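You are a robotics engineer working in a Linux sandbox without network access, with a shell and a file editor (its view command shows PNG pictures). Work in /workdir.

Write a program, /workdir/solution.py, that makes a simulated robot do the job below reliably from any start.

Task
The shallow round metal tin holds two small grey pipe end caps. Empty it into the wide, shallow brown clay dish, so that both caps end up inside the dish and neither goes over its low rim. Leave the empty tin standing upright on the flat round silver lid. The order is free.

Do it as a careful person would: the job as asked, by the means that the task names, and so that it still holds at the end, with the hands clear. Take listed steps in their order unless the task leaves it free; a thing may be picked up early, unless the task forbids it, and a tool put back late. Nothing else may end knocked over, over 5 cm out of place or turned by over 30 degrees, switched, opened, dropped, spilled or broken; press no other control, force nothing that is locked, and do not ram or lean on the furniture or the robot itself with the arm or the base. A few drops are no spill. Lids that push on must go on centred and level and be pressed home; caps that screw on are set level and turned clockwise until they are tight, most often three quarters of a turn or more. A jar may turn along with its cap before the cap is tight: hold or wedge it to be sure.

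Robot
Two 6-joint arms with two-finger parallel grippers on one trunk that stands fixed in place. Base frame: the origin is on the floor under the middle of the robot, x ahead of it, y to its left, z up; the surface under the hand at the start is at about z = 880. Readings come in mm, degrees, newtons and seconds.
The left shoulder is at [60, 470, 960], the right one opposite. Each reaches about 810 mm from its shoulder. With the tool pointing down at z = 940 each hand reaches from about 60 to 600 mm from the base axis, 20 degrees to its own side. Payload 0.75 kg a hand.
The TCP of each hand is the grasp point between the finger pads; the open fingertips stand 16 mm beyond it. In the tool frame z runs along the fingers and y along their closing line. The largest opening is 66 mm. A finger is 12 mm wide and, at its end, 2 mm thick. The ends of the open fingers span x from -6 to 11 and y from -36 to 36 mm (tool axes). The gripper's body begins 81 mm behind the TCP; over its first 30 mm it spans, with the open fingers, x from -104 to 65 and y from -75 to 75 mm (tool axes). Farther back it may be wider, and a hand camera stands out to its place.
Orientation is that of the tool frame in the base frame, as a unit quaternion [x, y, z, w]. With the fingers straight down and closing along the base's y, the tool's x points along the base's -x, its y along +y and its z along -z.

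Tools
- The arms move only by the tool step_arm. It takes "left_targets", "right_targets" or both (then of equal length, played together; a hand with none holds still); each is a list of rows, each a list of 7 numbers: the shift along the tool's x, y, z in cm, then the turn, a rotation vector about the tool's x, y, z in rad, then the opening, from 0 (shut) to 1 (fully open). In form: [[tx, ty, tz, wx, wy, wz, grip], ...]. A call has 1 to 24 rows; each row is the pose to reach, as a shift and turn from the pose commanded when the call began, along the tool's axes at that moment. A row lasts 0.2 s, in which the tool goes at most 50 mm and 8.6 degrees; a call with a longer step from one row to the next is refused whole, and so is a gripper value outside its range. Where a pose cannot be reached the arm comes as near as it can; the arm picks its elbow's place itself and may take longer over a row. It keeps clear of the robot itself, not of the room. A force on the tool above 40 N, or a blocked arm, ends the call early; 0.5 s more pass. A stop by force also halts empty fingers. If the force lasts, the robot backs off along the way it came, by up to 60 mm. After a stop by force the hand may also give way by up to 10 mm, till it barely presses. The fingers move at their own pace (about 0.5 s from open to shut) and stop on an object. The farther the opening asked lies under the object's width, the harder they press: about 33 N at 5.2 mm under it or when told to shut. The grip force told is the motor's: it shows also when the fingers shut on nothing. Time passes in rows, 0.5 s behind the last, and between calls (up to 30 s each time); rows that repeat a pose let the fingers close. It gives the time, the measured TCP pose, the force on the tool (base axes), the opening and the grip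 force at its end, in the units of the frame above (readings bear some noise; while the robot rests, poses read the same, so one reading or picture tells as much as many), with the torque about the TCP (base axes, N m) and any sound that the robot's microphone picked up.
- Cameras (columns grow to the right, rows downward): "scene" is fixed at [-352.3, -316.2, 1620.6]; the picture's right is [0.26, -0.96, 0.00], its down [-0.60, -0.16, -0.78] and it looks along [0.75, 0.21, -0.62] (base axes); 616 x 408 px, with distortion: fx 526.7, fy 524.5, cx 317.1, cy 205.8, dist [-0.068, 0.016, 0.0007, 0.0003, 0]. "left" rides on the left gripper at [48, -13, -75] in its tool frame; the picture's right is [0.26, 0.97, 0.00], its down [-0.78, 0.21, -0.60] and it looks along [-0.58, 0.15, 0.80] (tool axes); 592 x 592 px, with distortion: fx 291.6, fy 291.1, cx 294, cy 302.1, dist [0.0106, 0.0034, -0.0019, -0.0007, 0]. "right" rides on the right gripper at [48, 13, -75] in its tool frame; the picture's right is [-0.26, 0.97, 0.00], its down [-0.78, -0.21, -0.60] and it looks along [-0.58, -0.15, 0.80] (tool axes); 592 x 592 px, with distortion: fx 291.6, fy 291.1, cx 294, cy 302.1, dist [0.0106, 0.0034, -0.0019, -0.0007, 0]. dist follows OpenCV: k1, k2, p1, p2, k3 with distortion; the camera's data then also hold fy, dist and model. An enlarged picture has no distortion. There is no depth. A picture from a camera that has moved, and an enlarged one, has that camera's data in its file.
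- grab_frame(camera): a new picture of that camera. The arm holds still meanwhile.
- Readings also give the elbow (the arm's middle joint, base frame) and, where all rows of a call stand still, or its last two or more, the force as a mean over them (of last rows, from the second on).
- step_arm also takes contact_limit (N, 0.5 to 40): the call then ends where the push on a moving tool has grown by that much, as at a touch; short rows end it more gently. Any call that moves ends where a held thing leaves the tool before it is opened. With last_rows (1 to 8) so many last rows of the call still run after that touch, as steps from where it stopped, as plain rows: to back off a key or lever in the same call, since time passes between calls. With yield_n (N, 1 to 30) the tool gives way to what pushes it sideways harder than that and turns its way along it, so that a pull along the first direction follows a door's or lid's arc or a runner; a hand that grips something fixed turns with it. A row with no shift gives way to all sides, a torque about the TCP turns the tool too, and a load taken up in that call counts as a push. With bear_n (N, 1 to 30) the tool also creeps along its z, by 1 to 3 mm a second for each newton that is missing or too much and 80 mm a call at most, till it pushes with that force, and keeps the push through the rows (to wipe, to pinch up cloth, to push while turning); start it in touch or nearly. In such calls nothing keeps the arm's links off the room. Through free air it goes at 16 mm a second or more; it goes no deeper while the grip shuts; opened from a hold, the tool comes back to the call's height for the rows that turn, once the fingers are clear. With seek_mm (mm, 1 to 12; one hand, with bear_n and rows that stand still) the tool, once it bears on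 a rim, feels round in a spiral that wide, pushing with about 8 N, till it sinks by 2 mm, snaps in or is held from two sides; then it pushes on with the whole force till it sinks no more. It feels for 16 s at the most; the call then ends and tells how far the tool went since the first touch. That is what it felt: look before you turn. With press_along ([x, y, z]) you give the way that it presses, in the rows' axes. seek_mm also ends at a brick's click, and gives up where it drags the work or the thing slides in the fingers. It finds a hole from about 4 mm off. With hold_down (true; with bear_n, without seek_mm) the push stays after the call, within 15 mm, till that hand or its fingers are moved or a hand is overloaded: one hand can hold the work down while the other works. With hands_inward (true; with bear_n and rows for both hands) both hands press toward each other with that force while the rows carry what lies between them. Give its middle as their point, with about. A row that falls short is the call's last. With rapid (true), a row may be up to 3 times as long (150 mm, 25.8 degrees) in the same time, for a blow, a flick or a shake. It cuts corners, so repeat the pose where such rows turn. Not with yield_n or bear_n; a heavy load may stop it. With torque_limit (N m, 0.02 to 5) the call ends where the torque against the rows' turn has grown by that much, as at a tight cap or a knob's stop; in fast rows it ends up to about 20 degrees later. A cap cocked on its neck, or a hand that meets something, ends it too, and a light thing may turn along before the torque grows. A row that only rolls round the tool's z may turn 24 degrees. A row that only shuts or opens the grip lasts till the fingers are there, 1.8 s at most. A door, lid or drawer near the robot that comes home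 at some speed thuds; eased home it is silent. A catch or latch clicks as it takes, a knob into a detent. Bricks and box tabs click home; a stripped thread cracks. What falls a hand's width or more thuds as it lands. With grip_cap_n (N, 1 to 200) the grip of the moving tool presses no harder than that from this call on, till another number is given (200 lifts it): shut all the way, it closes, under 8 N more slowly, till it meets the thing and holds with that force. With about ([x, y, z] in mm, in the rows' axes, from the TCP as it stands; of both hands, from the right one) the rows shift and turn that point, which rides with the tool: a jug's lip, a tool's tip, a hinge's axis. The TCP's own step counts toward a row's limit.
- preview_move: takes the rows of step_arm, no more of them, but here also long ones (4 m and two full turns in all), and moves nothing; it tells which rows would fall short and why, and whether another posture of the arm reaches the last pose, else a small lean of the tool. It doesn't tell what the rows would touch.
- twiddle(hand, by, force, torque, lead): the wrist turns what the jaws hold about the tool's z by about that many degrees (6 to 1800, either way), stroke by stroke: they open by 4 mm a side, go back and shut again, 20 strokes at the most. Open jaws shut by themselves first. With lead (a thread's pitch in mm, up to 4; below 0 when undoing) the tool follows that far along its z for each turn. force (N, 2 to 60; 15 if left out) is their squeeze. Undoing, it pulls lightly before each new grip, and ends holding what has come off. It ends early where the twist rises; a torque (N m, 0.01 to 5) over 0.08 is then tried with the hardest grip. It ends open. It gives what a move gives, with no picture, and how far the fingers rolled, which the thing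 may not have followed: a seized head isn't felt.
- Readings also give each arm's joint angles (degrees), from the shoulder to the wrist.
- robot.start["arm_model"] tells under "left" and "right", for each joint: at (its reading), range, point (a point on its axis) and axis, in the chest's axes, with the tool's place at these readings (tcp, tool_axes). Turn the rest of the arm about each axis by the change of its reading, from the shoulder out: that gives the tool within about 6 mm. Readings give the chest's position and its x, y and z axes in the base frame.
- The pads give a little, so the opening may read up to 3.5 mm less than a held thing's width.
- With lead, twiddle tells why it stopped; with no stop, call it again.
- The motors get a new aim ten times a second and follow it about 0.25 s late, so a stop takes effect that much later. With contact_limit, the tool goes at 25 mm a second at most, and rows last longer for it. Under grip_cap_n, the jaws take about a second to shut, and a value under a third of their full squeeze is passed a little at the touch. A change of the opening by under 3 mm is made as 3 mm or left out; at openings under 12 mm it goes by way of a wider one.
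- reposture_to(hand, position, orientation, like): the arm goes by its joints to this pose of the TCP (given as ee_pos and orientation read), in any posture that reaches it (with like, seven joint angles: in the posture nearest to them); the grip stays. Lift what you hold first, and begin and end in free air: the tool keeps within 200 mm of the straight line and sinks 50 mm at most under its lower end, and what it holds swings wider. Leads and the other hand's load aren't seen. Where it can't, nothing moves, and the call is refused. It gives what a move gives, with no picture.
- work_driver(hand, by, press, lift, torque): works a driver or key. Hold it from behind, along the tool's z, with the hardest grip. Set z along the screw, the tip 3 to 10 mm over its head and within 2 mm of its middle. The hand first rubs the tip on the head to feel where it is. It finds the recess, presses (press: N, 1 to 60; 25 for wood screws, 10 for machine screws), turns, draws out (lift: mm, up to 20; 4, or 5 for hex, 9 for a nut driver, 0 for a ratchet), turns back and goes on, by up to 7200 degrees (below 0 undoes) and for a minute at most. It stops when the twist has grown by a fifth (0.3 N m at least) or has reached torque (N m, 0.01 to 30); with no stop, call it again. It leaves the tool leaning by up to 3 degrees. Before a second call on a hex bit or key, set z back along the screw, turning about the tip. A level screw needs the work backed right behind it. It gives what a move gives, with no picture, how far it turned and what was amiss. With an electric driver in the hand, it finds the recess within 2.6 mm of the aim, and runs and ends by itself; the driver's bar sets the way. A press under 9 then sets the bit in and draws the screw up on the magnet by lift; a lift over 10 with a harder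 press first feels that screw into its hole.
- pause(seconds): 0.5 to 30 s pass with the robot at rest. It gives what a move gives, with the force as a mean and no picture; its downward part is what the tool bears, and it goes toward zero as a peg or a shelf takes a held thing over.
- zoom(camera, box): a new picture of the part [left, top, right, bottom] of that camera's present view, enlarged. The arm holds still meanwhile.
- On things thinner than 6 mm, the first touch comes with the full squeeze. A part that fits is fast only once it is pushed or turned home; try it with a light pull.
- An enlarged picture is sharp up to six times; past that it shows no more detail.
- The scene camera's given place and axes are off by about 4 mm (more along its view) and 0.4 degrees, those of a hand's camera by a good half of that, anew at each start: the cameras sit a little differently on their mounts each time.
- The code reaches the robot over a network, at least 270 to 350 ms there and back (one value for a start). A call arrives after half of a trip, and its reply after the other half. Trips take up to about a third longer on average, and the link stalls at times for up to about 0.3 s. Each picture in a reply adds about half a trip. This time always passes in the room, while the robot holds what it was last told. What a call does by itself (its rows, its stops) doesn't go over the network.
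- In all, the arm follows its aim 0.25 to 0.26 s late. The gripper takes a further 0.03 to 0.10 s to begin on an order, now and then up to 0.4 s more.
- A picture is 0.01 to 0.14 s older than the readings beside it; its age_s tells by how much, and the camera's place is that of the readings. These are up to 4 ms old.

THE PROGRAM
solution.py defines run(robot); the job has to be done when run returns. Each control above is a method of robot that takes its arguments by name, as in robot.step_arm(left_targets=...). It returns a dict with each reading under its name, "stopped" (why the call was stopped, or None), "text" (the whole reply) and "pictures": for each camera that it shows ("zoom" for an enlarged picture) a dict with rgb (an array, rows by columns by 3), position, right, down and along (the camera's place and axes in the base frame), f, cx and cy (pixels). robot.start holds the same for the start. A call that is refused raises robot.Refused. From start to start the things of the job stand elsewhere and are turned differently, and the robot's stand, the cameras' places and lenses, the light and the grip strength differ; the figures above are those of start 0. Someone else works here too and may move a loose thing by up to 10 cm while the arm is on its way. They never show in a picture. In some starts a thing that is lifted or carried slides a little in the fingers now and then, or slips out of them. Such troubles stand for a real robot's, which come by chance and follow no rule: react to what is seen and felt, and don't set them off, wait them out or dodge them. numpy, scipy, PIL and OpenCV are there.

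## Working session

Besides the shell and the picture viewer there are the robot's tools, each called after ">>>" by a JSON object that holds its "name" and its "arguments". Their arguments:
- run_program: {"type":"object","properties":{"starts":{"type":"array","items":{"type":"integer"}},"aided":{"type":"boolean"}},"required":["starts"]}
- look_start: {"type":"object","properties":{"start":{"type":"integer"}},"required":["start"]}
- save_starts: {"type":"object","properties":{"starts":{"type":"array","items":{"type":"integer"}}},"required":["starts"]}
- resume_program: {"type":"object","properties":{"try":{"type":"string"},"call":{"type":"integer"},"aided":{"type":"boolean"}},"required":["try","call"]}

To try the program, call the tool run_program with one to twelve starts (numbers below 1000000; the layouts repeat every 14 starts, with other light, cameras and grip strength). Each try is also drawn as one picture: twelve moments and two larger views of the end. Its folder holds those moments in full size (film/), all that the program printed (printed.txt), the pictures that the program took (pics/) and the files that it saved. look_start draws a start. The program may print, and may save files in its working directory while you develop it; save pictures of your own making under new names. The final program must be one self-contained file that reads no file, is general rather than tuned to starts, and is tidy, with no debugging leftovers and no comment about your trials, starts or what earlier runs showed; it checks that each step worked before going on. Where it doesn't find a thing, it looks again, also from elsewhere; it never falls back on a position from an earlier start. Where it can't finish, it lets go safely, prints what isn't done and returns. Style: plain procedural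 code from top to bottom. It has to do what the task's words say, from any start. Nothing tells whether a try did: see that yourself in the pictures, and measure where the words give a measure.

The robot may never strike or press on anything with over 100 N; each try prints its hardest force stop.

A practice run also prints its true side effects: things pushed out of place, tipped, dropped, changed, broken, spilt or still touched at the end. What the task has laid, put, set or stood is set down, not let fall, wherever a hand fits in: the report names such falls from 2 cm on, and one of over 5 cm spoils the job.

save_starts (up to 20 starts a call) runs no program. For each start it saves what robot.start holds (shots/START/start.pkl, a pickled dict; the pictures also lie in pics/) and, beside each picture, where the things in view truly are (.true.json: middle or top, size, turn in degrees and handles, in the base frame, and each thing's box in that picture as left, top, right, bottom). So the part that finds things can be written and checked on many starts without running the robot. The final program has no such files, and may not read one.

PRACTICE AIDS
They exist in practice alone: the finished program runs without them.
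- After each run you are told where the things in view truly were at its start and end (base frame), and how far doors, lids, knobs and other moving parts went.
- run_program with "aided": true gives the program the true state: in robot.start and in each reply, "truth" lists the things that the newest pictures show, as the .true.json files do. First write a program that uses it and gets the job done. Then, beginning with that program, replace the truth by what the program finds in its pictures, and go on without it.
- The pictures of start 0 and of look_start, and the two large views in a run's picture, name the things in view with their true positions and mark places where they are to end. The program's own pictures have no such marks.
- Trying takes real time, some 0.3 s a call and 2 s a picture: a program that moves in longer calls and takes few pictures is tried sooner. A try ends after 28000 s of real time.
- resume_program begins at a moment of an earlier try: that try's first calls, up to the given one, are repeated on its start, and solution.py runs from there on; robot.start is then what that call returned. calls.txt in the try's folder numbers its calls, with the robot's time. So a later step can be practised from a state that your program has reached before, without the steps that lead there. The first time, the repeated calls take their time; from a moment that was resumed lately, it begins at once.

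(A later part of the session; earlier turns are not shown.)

```bash
cd /workdir && wc -l dev/main.py && sed -n 1,360p dev/main.py
```

```text
1017 dev/main.py
"""Tip the caps from the tin into the clay dish, then stand the tin on the lid (right arm).

All places are measured in one frame, that of a top view of the counter taken by the scene
camera. Matching the counter's grain in a hand picture to that view tells where the hand truly
is. Poses are 4 x 4 matrices, in mm; angles are in degrees.
"""
import cv2
import numpy as np
from numpy.linalg import inv, norm
from scipy.optimize import least_squares
from scipy.spatial.transform import Rotation

TOP = 880.0                                 # height of the counter
TIN_R, TIN_H, TIN_FLOOR = 46.0, 30.0, 4.0
DISH_R, DISH_H, DISH_FLOOR = 75.0, 37.0, 6.0
LID_R, LID_H = 39.6, 4.0
CAP_R, CAP_H = 10.5, 18.0
RIMS = {'dish': (DISH_R, DISH_H), 'tin': (TIN_R, TIN_H), 'lid': (LID_R, LID_H)}
SURE = {'dish': 0.3, 'tin': 0.5, 'lid': 0.45}   # the least likeness that counts as found
AREA = (180, -680), (760, 160)              # the counter within the right arm's reach
JOINTS = [0, 1, 3, 4, 5, 6]
FULL_OPENING = 66.0
FINGERTIP = np.array([4.0, 0, 16])          # in the tool's frame
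UP = np.array([0, 0, 1.0])
BEST_LEAN = 15                              # of the hand at the grip; more would wedge the curved wall out
POURING_LEAN = 5                            # with less, the hand keeps the tin's lip too high over the dish
GRIP_DEPTH = 22.0
GRIP_FORCE = 7.5                            # a hard pinch makes the thin wall snap round and toss the caps
CARRY_FLOOR = TOP + DISH_H + 10


class Setback(Exception):
    """A step did not work out."""


# ---------------------------------------------------------------- geometry

def turn(axis, degrees):
    return Rotation.from_euler(axis, degrees, degrees=True).as_matrix()


def pose(R=np.eye(3), p=(0, 0, 0)):
    T = np.eye(4)
    T[:3, :3], T[:3, 3] = R, p
    return T


def nudge(v):
    return pose(Rotation.from_rotvec(v[3:], degrees=True).as_matrix(), v[:3])


def gap(A, B):
    """Shift and turn that lead from B to A."""
    return np.r_[A[:3, 3] - B[:3, 3], Rotation.from_matrix(A[:3, :3] @ B[:3, :3].T).as_rotvec(degrees=True)]


def place(T, points):
    return np.asarray(points, float) @ T[:3, :3].T + T[:3, 3]


def raised(T, height):
    return pose(p=(0, 0, height)) @ T


def circle(radius, z=0.0, n=72):
    a = np.arange(n) * 2 * np.pi / n
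    return np.c_[radius * np.cos(a), radius * np.sin(a), np.full(n, z)]


TIN_BODY = np.r_[circle(TIN_R), circle(TIN_R, -TIN_H)]


def grid(lo, hi, z, step=1.0):
    X, Y = np.meshgrid(np.arange(lo[0], hi[0], step), np.arange(lo[1], hi[1], step))
    return np.stack([X, Y, np.full_like(X, z, float)], -1).astype(float)


def tilt_of(T):
    return np.degrees(np.arccos(np.clip(T[2, 2], -1, 1)))


def hand_pose(point, heading, lean):
    """Fingers down, then leant so that they point along the heading, with the camera on top."""
    return pose(turn('z', heading) @ turn('y', -lean) @ np.diag([1.0, -1, -1]), point)


def grip_pose(lean):
    """The hand on the tin's wall, in the tin's frame (origin in the rim's middle, lip along x)."""
    T = hand_pose((0, 0, 0), 0, lean)
    T[:3, 3] = np.array([GRIP_DEPTH * lean / 50, 1 - TIN_R, -GRIP_DEPTH]) - T[:3, :3] @ FINGERTIP
    return T


def hand_gap(points, opening):
    """Distance from points in the tool frame to the fingers, rail, cameras and wrist."""
    x, y, z = np.moveaxis(points, -1, 0)
    along = [-78, -62, -52, -38, 16]
    finger = ((np.interp(z, along, [-16, -22, -22, -16, 0]), np.interp(z, along, [6, 5, 4, 3, 0]), -78),
              (np.interp(z, along, [25, 32, 33, 24, 10]), np.interp(z, along, [26, 25, 25, 22, 2]), 16),
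              (x, np.abs(y) - opening / 2, z))
    boxes = [((-20, -76, -103), (28, 76, -76)), ((23, 3, -97), (66, 23, -77)),
             ((-108, -24, -137), (-30, 24, -96)), ((-35, -35, -240), (35, 35, -100))]
    parts = [finger] + [(lo, hi, (x, y, z)) for lo, hi in boxes]
    return np.min([np.sqrt(sum(np.maximum(np.maximum(a - v, v - b), 0) ** 2 for a, b, v in zip(*part)))
                   for part in parts], 0)


# ---------------------------------------------------------------- the arm

def arm_of(start):
    model = start['arm_model']['right']
    chest = pose(np.array(start['chest axes']).T, start['chest position'])
    axes = np.array(model['axis'])[JOINTS] @ chest[:3, :3].T
    tool = pose(Rotation.from_matrix(np.array(model['tool_axes']).T).as_matrix(), model['tcp'])
    limits = np.array(model['range'], float)[JOINTS]
    limits[2, 0] = 28                       # the elbow never straightens
    limits[5] *= 0.95                       # and the wrist stays off its stops
    return {'at': np.array(model['at'])[JOINTS], 'range': limits,
            'point': place(chest, np.array(model['point'])[JOINTS]),
            'axis': axes / norm(axes, axis=1)[:, None], 'tool': chest @ tool}


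def chain(arm, q):
    """The tool's pose and each joint's point and axis at the angles q."""
    T, points, axes = np.eye(4), [], []
    turns = Rotation.from_rotvec(arm['axis'] * (q - arm['at'])[:, None], degrees=True).as_matrix()
    for R, point, axis in zip(turns, arm['point'], arm['axis']):
        points.append(place(T, point))
        axes.append(T[:3, :3] @ axis)
        T = T @ pose(R, point - R @ point)
    return T @ arm['tool'], np.array(points), np.array(axes)


def forward(arm, q):
    return chain(arm, q)[0]


def solve(arm, T, q, planar=False):
    """Joint angles near q for the pose T, and how far they miss it. Planar: the forearm does not roll."""
    lever = 60 if planar else 200
    for _ in range(50):
        now, points, axes = chain(arm, q)
        miss = gap(T, now) * np.r_[1, 1, 1, [np.radians(lever)] * 3]
        J = np.c_[np.cross(axes, now[:3, 3] - points), axes * lever].T
        J[:, 3] *= not planar
        step = np.degrees(np.linalg.solve(J.T @ J + 25 * np.eye(6), J.T @ miss))
        if np.abs(step).max() < 0.005:
            break
        q = np.clip(q + step * min(1, 10 / np.abs(step).max()), *arm['range'].T)
    return q, norm(miss)


def read_pose(reply):
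    return pose(Rotation.from_quat(reply['right_orientation']).as_matrix(), reply['right_ee_pos'])


def begin(robot):
    start = robot.start
    arm = arm_of(start)
    return {'robot': robot, 'arm': arm, 'reply': start, 'command': read_pose(start), 'opening': FULL_OPENING,
            'aim': arm['at'].copy(), 'way': np.zeros(6),
            'lag': np.array([[0, 1.3, 0.5, 0, 0, 0], [0, -0.4, -0.35, 0, 0, 0]]),
            'mount': inv(read_pose(start)) @ camera_of(start['pictures']['right'])['T'],
            'scene': camera_of(start['pictures']['scene']), 'sightings': [], 'errors': np.zeros(18),
            'world': np.eye(4), 'map': None, 'bare': None, 'low': None, 'masks': {},
            'blocked': [], 'at': {}, 'slope': np.eye(3), 'grip': None, 'held': None, 'lifted': False, 'pours': 0}


def read_joints(S):
    return solve(S['arm'], read_pose(S['reply']), np.array(S['reply']['right_joint angles'])[JOINTS])[0]


def true_pose(S, q):
    return S['world'] @ forward(S['arm'], q + S['errors'][:6])


def here(S):
    return true_pose(S, read_joints(S))


def joints_for(S, T, q, planar=False):
    q, miss = solve(S['arm'], inv(S['world']) @ T, q + S['errors'][:6], planar)
    return q - S['errors'][:6], miss


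def bearing(S, point):
    """Direction from the shoulder to a point."""
    x, y = (np.asarray(point)[:2] - place(S['world'], S['arm']['point'][0])[:2])
    return np.degrees(np.arctan2(y, x))


def heading_of(S, T):
    """The hand's heading, counted so that the wrist never has to wind through its stop."""
    away = bearing(S, T[:3, 3])
    return away + (np.degrees(np.arctan2(T[0, 1], -T[1, 1])) - away + 320) % 360 - 320


def route(S, A, B, pivot=np.eye(4)):
    """Poses from A to B on which the pivot, a frame that rides with the tool, goes straight."""
    a, b = heading_of(S, A), heading_of(S, B)
    A, B = A @ pivot, B @ pivot
    first = turn('z', -a) @ A[:3, :3]
    swing = gap(pose(turn('z', -b) @ B[:3, :3]), pose(first))
    shift = B[:3, 3] - A[:3, 3]
    n = int(max(norm(shift) / 10, (abs(b - a) + norm(swing)) / 3)) + 1
    return [pose(turn('z', a + (b - a) * k) @ nudge(swing * k)[:3, :3] @ first, A[:3, 3] + shift * k) @ inv(pivot)
            for k in np.arange(1, n + 1) / n]


def plan(S, poses, planar=False):
    """Joint angles along the poses, or None if the arm cannot follow them."""
    path = [S['aim']]
    for T in poses:
        q, miss = joints_for(S, T, path[-1], planar)
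        if miss > (8 if planar else 3):
            return None
        path.append(q)


def within_reach(S, poses):
    """The poses, bent toward the shoulder as far as it takes for the arm to follow them, or None."""
    inward = turn('z', bearing(S, poses[-1][:3, 3])) @ [-1, 0, 0]
    for bow in (0, 30, 60, 100):
        bent = [pose(p=inward * bow * np.sin(np.pi * (k + 1) / len(poses))) @ T for k, T in enumerate(poses)]
        if plan(S, bent) is not None:
            return bent
    return None


def send(S, commands, **limits):
    """Play the commanded poses, as rows relative to the pose commanded before."""
    for first in range(0, len(commands), 24):
        part = commands[first:first + 24]
        steps = [gap(inv(S['command']) @ T, np.eye(4)) for T in part]
        rows = [[*map(float, s[:3] / 10), *map(float, np.radians(s[3:])), S['opening'] / FULL_OPENING] for s in steps]
        S['reply'] = S['robot'].step_arm(right_targets=rows, **limits)
        S['command'] = part[-1]
        if S['reply']['stopped']:
            S['command'], S['aim'] = read_pose(S['reply']), read_joints(S)
            raise Setback('the arm %s' % S['reply']['stopped'])
        if 'out of reach' in S['reply']['text']:
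            S['command'], S['aim'] = read_pose(S['reply']), read_joints(S)
            S['reply'] = S['robot'].reposture_to(hand='right', position=S['reply']['right_ee_pos'],
                                                 orientation=S['reply']['right_orientation'],
                                                 like=S['reply']['right_joint angles'])
            raise Setback('the arm fell short')


def follow(S, poses, mm=25, degrees=7, planar=False, free=True):
    """Go through true poses at a pace per row. Each joint is led by the lag it has shown that way."""
    if S['held'] is not None and not holding(S):
        raise Setback('the tin is not in the fingers')
    path = poses and plan(S, poses, planar)
    if path is None:
        raise Setback('a place is out of reach')
    tools = [forward(S['arm'], q) for q in path]
    spans = [max(norm(g[:3]) / mm, norm(g[3:]) / degrees, 1e-6) for g in map(gap, tools[1:], tools[:-1])]
    clock = np.r_[0, np.cumsum(spans)]
    commands = [S['command']]
    for t in np.linspace(0, clock[-1], int(clock[-1]) + 2)[1:]:
        q = np.array([np.interp(t, clock, column) for column in path.T])
        S['way'] = np.clip(S['way'] + (q - S['aim']) / 0.15, -1, 1)
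        S['aim'] = q
        lag = (S['lag'][0] * (1 - S['way']) + S['lag'][1] * (1 + S['way'])) / 2
        T, last = forward(S['arm'], q - lag), commands[-1]
        g = gap(T, last)
        n = int(max(norm(g[:3]) / 48, norm(g[3:]) / 8.4)) + 1
        commands += [pose(nudge(g * k)[:3, :3] @ last[:3, :3], last[:3, 3] + g[:3] * k)
                     for k in np.arange(1, n + 1) / n]
    send(S, commands[1:] + commands[-1:])
    if free and abs(S['aim'][4]) > 12:
        left = np.clip(read_joints(S) - S['aim'], -1, 1)
        S['lag'] += 0.8 * left * np.array([1 - S['way'], 1 + S['way']]) / 2


def way_to(S, T):
    return within_reach(S, route(S, true_pose(S, S['aim']), T))


def travel(S, *goals, **how):
    """Go to the first of the goals that can be reached."""
    follow(S, next(filter(None, (way_to(S, T) for T in goals)), None), **how)


def unbend(S):
    """If the wrist is bent up, as for pouring, bring the fingers down again."""
    if S['aim'][4] < 25:
        now = true_pose(S, S['aim'])
        high = raised(now, 40)
        ways = (route(S, now, high) + route(S, high, hand_pose(high[:3, 3], heading_of(S, now), lean))
                for lean in (0, -15, -30, -45))
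        follow(S, next((way for way in ways if plan(S, way, True) is not None), None), planar=True)


def settle(S, T, within, **how):
    """Go to T and correct until the hand is there."""
    travel(S, T, **how)
    for _ in range(4):
        if norm(gap(T, here(S))[:3]) < within:
            return
        S['aim'] = read_joints(S)
        follow(S, [T])


def set_fingers(S, opening):
    S['opening'] = opening
    send(S, [S['command']] * 4, grip_cap_n=GRIP_FORCE)


def holding(S):
    return S['opening'] == 0 and S['reply']['right_opening'] > 1.2


def park_left(robot):
    """Move the idle left hand aside if it is in the right arm's way."""
    x, y, z = robot.start['left_ee_pos']
    if y < 330:
        tool = Rotation.from_quat(robot.start['left_orientation'])
        shift = tool.inv().apply([min(300 - x, 0), 400 - y, max(1150 - z, 0)])
        n = int(norm(shift) / 35) + 1
        robot.step_arm(left_targets=[[*map(float, shift / 10 * k / n), 0, 0, 0, 1] for k in range(1, n + 1)])


# ---------------------------------------------------------------- pictures

def camera_of(picture):
    R = Rotation.from_matrix(np.array([picture['right'], picture['down'], picture['along']], float).T).as_matrix()
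    rgb = np.asarray(picture['rgb'], np.float32)
    return {'T': pose(R, picture['position']), 'f': np.array([picture['f'], picture.get('fy', picture['f'])]),
            'c': np.array([picture['cx'], picture['cy']]), 'dist': picture.get('dist', np.zeros(5)),
            'rgb': rgb, 'open': np.ones(rgb.shape[:2], np.float32)}


def project(cam, points):
    P = place(inv(cam['T']), points)
    depth = np.where(P[..., 2] > 0.3 * norm(P, axis=-1), P[..., 2], np.nan)
    x, y = P[..., 0] / depth, P[..., 1] / depth
    k1, k2, p1, p2, k3 = cam['dist']
    r2 = x * x + y * y
    s = 1 + r2 * (k1 + r2 * (k2 + r2 * k3))
    return np.stack([x * s + 2 * p1 * x * y + p2 * (r2 + 2 * x * x),
                     y * s + p1 * (r2 + 2 * y * y) + 2 * p2 * x * y], -1) * cam['f'] + cam['c']


def rays(cam, shape, step=1):
    """Points 1 mm deep on the lines of sight of every step-th pixel, taking the lens as ideal."""
    pixels = grid((step / 2 - 0.5,) * 2, (shape[1] - 0.5, shape[0] - 0.5), 1, step)
    pixels[..., :2] = (pixels[..., :2] - cam['c']) / cam['f']
    return pixels


def sample(image, pixels, border=cv2.BORDER_REPLICATE):
    pixels = np.nan_to_num(pixels, nan=-9).clip(-9, 9999).astype(np.float32)
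    return cv2.remap(image, pixels, None, cv2.INTER_LINEAR, borderMode=border)


def view(cam, points):
    """The colours that a camera shows at a grid of points, and which of them it can see."""
    pixels = project(cam, points)
```

```bash
cd /workdir && sed -n 360,700p dev/main.py
```

```text
    pixels = project(cam, points)
    return sample(cam['rgb'], pixels), sample(cam['open'], pixels, cv2.BORDER_CONSTANT) > 0.99


def blur(image, sigma):
    return cv2.GaussianBlur(np.asarray(image, np.float32), (0, 0), sigma)


def disc(width):
    return cv2.getStructuringElement(cv2.MORPH_ELLIPSE, (width, width))


def grain(cam, points):
    rgb, seen = view(cam, points)
    grey = np.log(rgb.mean(2) + 10)
    return (blur(grey, 0.8) - blur(grey, 4)) * seen, seen


def edges(rgb, sigma=0.8):
    """Edge directions as doubled angles, of length near 1 on a clear edge."""
    logs = blur(np.log(rgb + 10), sigma)
    slope = cv2.Sobel(logs, -1, 1, 0) + 1j * cv2.Sobel(logs, -1, 0, 1)
    doubled = (slope * slope).sum(2)
    energy = blur((np.abs(slope) ** 2).sum(2), sigma) + 0.05
    return blur(np.dstack([doubled.real, doubled.imag]), sigma) / energy[..., None]


def scene_view(S, points, times=3):
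    """An enlarged view that shows these points, joined from as many pictures as that takes."""
    scene = S['scene']
    rows, columns = scene['open'].shape
    cam = dict(scene, f=scene['f'] * times, c=scene['c'] * times, dist=np.zeros(5))
    cam['rgb'] = np.zeros((rows * times, columns * times, 3), np.float32)
    cam['open'] = np.zeros((rows * times, columns * times), np.float32)
    wanted = project(scene, points).reshape(-1, 2)
    wanted = wanted[((wanted > 3) & (wanted < (columns - 4, rows - 4))).all(1)]
    size = np.array([columns, rows]) / times
    sight = place(cam['T'], rays(cam, cam['open'].shape) * 1000)
    while len(wanted):
        band = wanted[wanted[:, 1] < wanted[:, 1].min() + size[1] - 10]
        spare = np.maximum(size - np.ptp(band, axis=0), 10)
        corner = np.clip(band.min(0) - spare / 2, 0, (columns - 1, rows - 1) - size)
        box = [int(v) for v in (*corner, *(corner + size))]
        rgb, seen = view(camera_of(S['robot'].zoom(camera='scene', box=box)['pictures']['zoom']), sight)
        cam['rgb'][seen], cam['open'][seen] = rgb[seen], 1
        wanted = wanted[~((wanted >= corner) & (wanted <= corner + size - 2)).all(1)]
    return cam


def scene_near(S, reach, *points):
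    return scene_view(S, np.array([point + circle(radius) for point in points for radius in (reach / 2, reach)]))


# ---------------------------------------------------------------- where the hand truly is

def grain_matches(S, cam, reach, half=11):
    """Pairs of counter points: where the picture puts a patch of grain, and where the map has it."""
    G, known = S['map']
    texture, seen = grain(cam, G)
    stride = int(np.clip(np.sqrt(seen.sum()) / 24, 5, 16))
    pairs = []
    for i in range(half, G.shape[0] - half, stride):
        for j in range(half, G.shape[1] - half, stride):
            patch = np.s_[i - half:i + half + 1, j - half:j + half + 1]
            if not seen[patch].all() or np.median(np.abs(texture[patch])) < 0.02:
                continue
            top, left = max(0, i - half - reach), max(0, j - half - reach)
            fit = cv2.matchTemplate(known[top:i + half + reach + 1, left:j + half + reach + 1],
                                    texture[patch], cv2.TM_CCOEFF_NORMED)
            a, b = np.unravel_index(fit.argmax(), fit.shape)
            if fit[a, b] > 0.5 and 0 < a < fit.shape[0] - 1 and 0 < b < fit.shape[1] - 1:
                fine = [(u - w) / (2 * (u - 2 * v + w) - 1e-9)
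                        for u, v, w in (fit[a, b - 1:b + 2], fit[a - 1:a + 2, b])]
                pairs.append((G[i, j], G[top + a + half, left + b + half] + [*fine, 0]))
    return np.array(pairs).reshape(-1, 2, 3)


def locate(S, cam, doubt):
    """The camera's true pose from the counter's grain, or None. doubt: how far off it may be, in mm."""
    for reach, tolerance in ((doubt, 3.0), (8, 1.5), (4, 1.0)):
        pairs = grain_matches(S, cam, reach)
        if len(pairs) < 12:
            return None
        warp, good = cv2.findHomography(pairs[:, 0, :2].copy(), pairs[:, 1, :2].copy(), cv2.RANSAC, tolerance)
        if warp is None or good.sum() < 12:
            return None
        pairs = pairs[good.ravel() > 0]
        pixels = project(cam, pairs[:, 0])

        def misses(v):
            off = project(dict(cam, T=cam['T'] @ nudge(v)), pairs[:, 1]) - pixels
            return np.r_[np.nan_to_num(off, nan=99).ravel(), v / [30, 30, 30, 6, 6, 6]]

        best = least_squares(misses, np.zeros(6), loss='soft_l1')
        cam = dict(cam, T=cam['T'] @ nudge(best.x))
    spread = 0.4 * np.sqrt(np.diag(inv(best.jac.T @ best.jac)))
    return cam['T'] if spread[:3].max() < 0.8 else None


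def eye(S):
    return S['mount'] @ nudge(S['errors'][12:])


def calibrate(S, q, camera):
    """Fit the errors of the joints, the map and the camera's mount to all sightings so far."""
    S['sightings'].append((q, camera))
    usual = np.r_[1, 1, 1, 3, 3, 3, 12, 12, 4, 0.5, 0.5, 0.5, 1.5, 1.5, 4, 0.3, 0.3, 0.3]
    middle = pose(p=(*np.mean(AREA, 0), TOP))

    def misses(e):
        world, mount = middle @ nudge(e[6:12]) @ inv(middle), S['mount'] @ nudge(e[12:])
        offs = [gap(world @ forward(S['arm'], q + e[:6]) @ mount, T) / [0.7, 0.7, 0.7, 0.2, 0.2, 0.2]
                for q, T in S['sightings']]
        return np.r_[np.ravel(offs), e / usual]

    if S['held'] is None:
        S['errors'] = least_squares(misses, S['errors'], loss='soft_l1', f_scale=2, max_nfev=8).x
    S['world'] = camera @ inv(forward(S['arm'], q + S['errors'][:6]) @ eye(S))


def past_fingers(S, cam):
    """Which pixels of a hand picture the fingers leave free."""
    opening = round(S['reply']['right_opening'] / 2) * 2
    if opening not in S['masks']:
        sight = rays(cam, cam['open'].shape, 4)
        gaps = [hand_gap(place(S['mount'], sight * depth), opening) for depth in np.arange(16, 115, 2.5)]
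        free = (np.min(gaps, 0) > 1.2).astype(np.float32)
        S['masks'][opening] = cv2.resize(free, cam['open'].shape[::-1])
    return S['masks'][opening]


def look(S, picture=None):
    """A hand picture with its true pose. 'located' tells whether the counter confirmed that pose."""
    cam = camera_of(picture or S['robot'].grab_frame(camera='right')['pictures']['right'])
    q = solve(S['arm'], cam['T'] @ inv(S['mount']), read_joints(S))[0]
    cam.update(T=true_pose(S, q) @ eye(S), open=past_fingers(S, cam))
    found = locate(S, cam, 20 if len(S['sightings']) > 1 else 45)
    if found is not None:
        calibrate(S, q, found)
        cam['T'] = found
        if S['held'] is None:
            note_bare(S, cam)
    return dict(cam, located=found is not None, tool=cam['T'] @ inv(eye(S)))


# ---------------------------------------------------------------- finding things

def busyness(image, weight, sigma):
    """The contrast in the direction that has least: high on specks and small things, low on a long edge."""
    dy, dx = np.gradient(image) * np.asarray(weight, np.float32)
    a, b, c = blur(dx * dx, sigma), blur(dy * dy, sigma), blur(dx * dy, sigma)
    return np.sqrt(np.maximum((a + b) / 2 - np.hypot((a - b) / 2, c), 0))


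def grainy(cam, points):
    """Where a camera shows the speckled counter."""
    rgb, seen = view(cam, points)
    grey = np.log(rgb.mean(2) + 10)
    least = busyness(blur(grey, 0.8) - blur(grey, 2.1), 1, 2)
    least *= np.interp(blur(rgb.mean(2), 3), [160, 210, 245], [1, 1.8, 5])     # glare washes it out
    usual = max(np.percentile(least[seen], 80), 0.025) if seen.any() else 1
    return (cv2.medianBlur((least > 0.42 * usual).astype(np.uint8), 9) > 0) & seen


def clay(rgb):
    r, g, b = np.moveaxis(blur(rgb, 1.0) + 5, -1, 0)
    return (r > 1.25 * g) & (r > 1.45 * b) & (g > 0.95 * b)


def ramp(value, none, full):
    return np.clip((value - none) / (full - none), 0, 1)


def spread_over(image, kernel):
    return cv2.filter2D(np.asarray(image, np.float32), -1, kernel, borderType=cv2.BORDER_CONSTANT)


def mean_over(image, seen, kernel):
    return spread_over(image * seen, kernel) / np.maximum(spread_over(seen, kernel), 0.05 * kernel.sum())


def likeness(cam, name, plane, reach):
    """Places on a plane, and how much each looks like the middle of the thing's rim."""
    radius = RIMS[name][0]
    edge = int(radius) + 12
    G = place(plane, grid((-reach - edge,) * 2, (reach + edge,) * 2, 0))
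    y, x = np.mgrid[-edge:edge + 1, -edge:edge + 1]
    r, doubled = np.hypot(x, y), 2 * np.arctan2(y, x)
    rim = np.exp(-0.5 * ((r - radius) / (2.5 if name == 'dish' else 1.0)) ** 2)
    inside, around = 1.0 * (r < radius - 4), 1.0 * (np.abs(r - radius - 7) < 4)
    rgb, seen = view(cam, G)
    field, orange = edges(rgb) * seen[..., None], clay(rgb)
    score = spread_over(field[..., 0], rim * np.cos(doubled)) + spread_over(field[..., 1], rim * np.sin(doubled))
    shown = spread_over(seen, rim) / rim.sum()
    score /= rim.sum() * np.maximum(shown, 0.5)
    if name == 'dish':
        score *= ramp(mean_over(orange, seen, inside), 0.2, 0.55) * ramp(mean_over(orange, seen, around), 0.6, 0.25)
    else:
        counter = grainy(cam, G)
        grey, warmth = blur(np.log(rgb.mean(2) + 10), 1.5), blur(np.log((rgb[..., 0] + 10) / (rgb[..., 2] + 10)), 1.5)
        if counter.any():
            grey, warmth = grey - np.median(grey[counter]), warmth - np.median(warmth[counter])
        bright, speckled = mean_over(grey, seen, inside), mean_over(counter, seen, inside)
        shading = np.sqrt(np.abs(mean_over(grey ** 2, seen, inside) - bright ** 2))
        free = mean_over(counter | orange, seen, around)
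        score *= ramp(free, -0.2, 0.6)
        if name == 'tin':
            score *= ramp(speckled, 0.7, 0.4) * ramp(shading, 0.05, 0.12)
            score *= ramp(bright, -0.9, -0.55) * ramp(bright, 0.5, 0.2)
        else:
            score = (score + 0.3 * ramp(free, 0.6, 1) * ramp(shown, 0.3, 0.6)) * ramp(bright, -0.3, 0)
            score *= ramp(speckled, 0.3, 0.1) * ramp(shading, 0.24, 0.12)
        score *= ramp(mean_over(warmth > 0.12, seen, inside), 0.35, 0.1)
    return G[edge:-edge, edge:-edge], score[edge:-edge, edge:-edge]


def peak(G, score):
    best = np.unravel_index(score.argmax(), score.shape)
    weight = np.maximum(score - 0.85 * score[best], 1e-9) * (norm(G - G[best], axis=-1) < 5)
    return (G * weight[..., None]).sum((0, 1)) / weight.sum(), score[best]


def tin_pose(S):
    return pose(S['slope'], S['at']['tin']) if S['held'] is None else here(S) @ S['held']


def find(S, cams, name, reach=130):
    """Update a thing's place from fresh pictures. Gives how far it has moved, or None if it is not seen."""
    last = S['at'].get(name)
    if last is None:
        last, reach = np.r_[np.mean(AREA, 0), TOP + RIMS[name][1]], int(np.ptp(AREA, axis=0).max() / 2)
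    if name != 'tin' and 'tin' in S['at']:
        cams = [hide_tin(cam, tin_pose(S)) for cam in cams]
    views = [likeness(cam, name, pose(S['slope'] if name == 'tin' else np.eye(3), last), reach) for cam in cams]
    G, score = views[0][0], np.max([score for _, score in views], 0)
    score *= ((G[..., :2] > AREA[0]) & (G[..., :2] < AREA[1])).all(-1)
    score *= 1 + ramp(norm(G - last, axis=-1), 10, 5) * (name in S['at'])      # a glimpse will do at the known place
    middle, sure = peak(G, score)
    if sure < SURE[name]:
        return None
    S['at'][name] = middle
    return norm(middle - last)


def find_fallen_tin(S, cams):
    """Find the tin level or leaning, and fit its whole pose. The hand's picture comes first."""
    best = 0, None
    for tilt, ways in ((0, 1), (12, 8), (24, 12), (36, 16)):
        for way in np.arange(ways) * 360 / ways:
            height = 3 + TIN_R * np.sin(np.radians(tilt)) + TIN_H * np.cos(np.radians(tilt))
            plane = pose(turn('zyz', [-way, tilt, way]), np.r_[S['at']['tin'][:2], TOP + height])
            views = [likeness(cam, 'tin', plane, 110) for cam in cams]
            middle, sure = peak(views[0][0], sum(blur(score, 1.5) for _, score in views))
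            if sure > best[0]:
                best = sure, pose(plane[:3, :3], middle)
        if best[0] > 0.3:
            lifts = [raised(best[1], h) for h in (0, 13, 26)]       # what was found may be a raised tin's floor
            tin, scores = max((fit_tin(cams, T, np.eye(4), [3, 3, 4, 5, 5, 0.01]) for T in lifts),
                              key=lambda fit: sum(fit[1]))
            if scores[0] > (0.35 if tilt == 36 else 0.7) and place(tin, TIN_BODY)[:, 2].min() > TOP - 8:
                S['at']['tin'], S['slope'] = tin[:3, 3], tin[:3, :3] if tilt_of(tin) > 5 else np.eye(3)
                return True
    return False


def caps_in_dish(S, hand):
    dish = S['at']['dish']
    G = grid(dish[:2] - DISH_R - 25, dish[:2] + DISH_R + 25, TOP + DISH_FLOOR + CAP_H / 2)
    rgb, seen = view(hide_tin(hand, tin_pose(S)), G)
    r = norm(G[..., :2] - dish[:2], axis=-1)
    inside, outside = seen & (r < DISH_R - 7), seen & (r > DISH_R + 12)
    if not (inside.any() and outside.any()):
        return 0
    red, green, blue = np.moveaxis(blur(rgb, 0.7) + 2, -1, 0)
    tint = red - blue * np.median((red / blue)[outside])
    grey = inside & (tint < 0.08 * np.median(tint[inside])) & (green < 1.1 * np.median(red[inside]))
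    score, count = spread_over(grey, disc(17) / disc(17).sum()), 0
    while score.max() > 0.8:
        score, count = score * (norm(G - peak(G, score)[0], axis=-1) > 1.7 * CAP_R), count + 1
    return count


def tin_is_empty(S, hand):
    flat = grid((-50, -50), (51, 51), TIN_FLOOR + CAP_H / 2 - TIN_H)
    rgb, seen = view(hand, place(tin_pose(S), flat))
    inside = seen & (norm(flat[..., :2], axis=-1) < TIN_R - 7)
    return busyness(blur(np.log(rgb.mean(2) + 10), 0.7), inside, 7).max() < 0.026


def note_bare(S, cam):
    """Add the bare counter that a picture shows to the map. Nothing tall stands where the camera sees over it."""
    G, known = S['map']
    speckled = grainy(cam, G)
    new = speckled & (known == 0)
    known[new] = grain(cam, G)[0][new]
    bare = cv2.erode(cv2.morphologyEx(speckled.astype(np.uint8), cv2.MORPH_CLOSE, disc(5)), disc(9))
    S['bare'] |= bare
    x, y, z = cam['T'][:3, 3] - G[0, 0]
    for height in range(0, int(min(z, 130)), 20):
        S['low'] |= cv2.warpAffine(bare, cv2.getRotationMatrix2D((x, y), 0, 1 - height / z), bare.shape[::-1])


def clutter(S):
    """Counter points covered by other things than those of the job, and those covered by large, tall ones."""
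    G = S['map'][0]
    _, labels, stats, _ = cv2.connectedComponentsWithStats(cv2.morphologyEx(S['bare'], cv2.MORPH_OPEN, disc(11)))
    free = (labels > 0) & (stats[labels, cv2.CC_STAT_AREA] > 4000)
    counter = cv2.morphologyEx(free.astype(np.uint8), cv2.MORPH_OPEN, disc(51))
    if counter.any():
        cv2.fillConvexPoly(counter, cv2.convexHull(cv2.findNonZero(counter)), 1)
    covered = counter * ~free
    for name, middle in S['at'].items():
        covered *= norm(G[..., :2] - middle[:2], axis=-1) > RIMS[name][0] + 20
    return [G[::6, ::6][cv2.morphologyEx(mask, cv2.MORPH_OPEN, disc(width))[::6, ::6] > 0]
            for mask, width in ((covered, 23), (covered * (S['low'] == 0), 45))]


def fit_tin(cams, anchor, offset, spread):
    """Fit the tin's rim and floor. The tin is at anchor @ change @ offset; spread is the change's likely size."""
    random = np.random.default_rng(0)
    rings = place(offset, [circle(TIN_R), circle(TIN_R - 1, TIN_FLOOR - TIN_H)]).reshape(-1, 3)
    fields = [edges(cam['rgb']) * (cv2.erode(cam['open'], np.ones((9, 9))) > 0.99)[..., None] for cam in cams]
    mean, cov = np.zeros(6), np.diag(np.square(spread))
    for count, soft in [(4000, 4), (2000, 3), (1000, 2.5)] + [(400, 2)] * 4 + [(300, 1.5)] * 8:
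        V = np.vstack([mean, random.multivariate_normal(mean, cov, count)])
        P = place(anchor, rings @ Rotation.from_rotvec(-V[:, 3:], degrees=True).as_matrix() + V[:, None, :3])
        scores = []
        for cam, field in zip(cams, fields):
            pixels = np.nan_to_num(project(cam, P), nan=-9).reshape(2 * len(V), -1, 2)
            along = np.roll(pixels, -1, 1) - np.roll(pixels, 1, 1)
            doubled = 2 * np.arctan2(along[..., 0], -along[..., 1])
            found = sample(blur(field, soft), pixels, cv2.BORDER_CONSTANT)
            scores.append((found[..., 0] * np.cos(doubled) + found[..., 1] * np.sin(doubled)).mean(1).reshape(-1, 2))
        total = 2 * scores[0] @ [1, 0.4] + sum(score[:, 0] for score in scores[1:])
        best = V[np.argsort(0.004 * ((V / spread) ** 2).sum(1) - total)[:25]]
        mean, cov = best.mean(0), 0.7 * np.cov(best.T) + 0.3 * cov
    return anchor @ nudge(mean) @ offset, [score[0, 0] for score in scores]


def measure_grip(S, *also):
    """Update how the tin sits in the fingers. Gives the pictures; that of the scene also shows the given points."""
```

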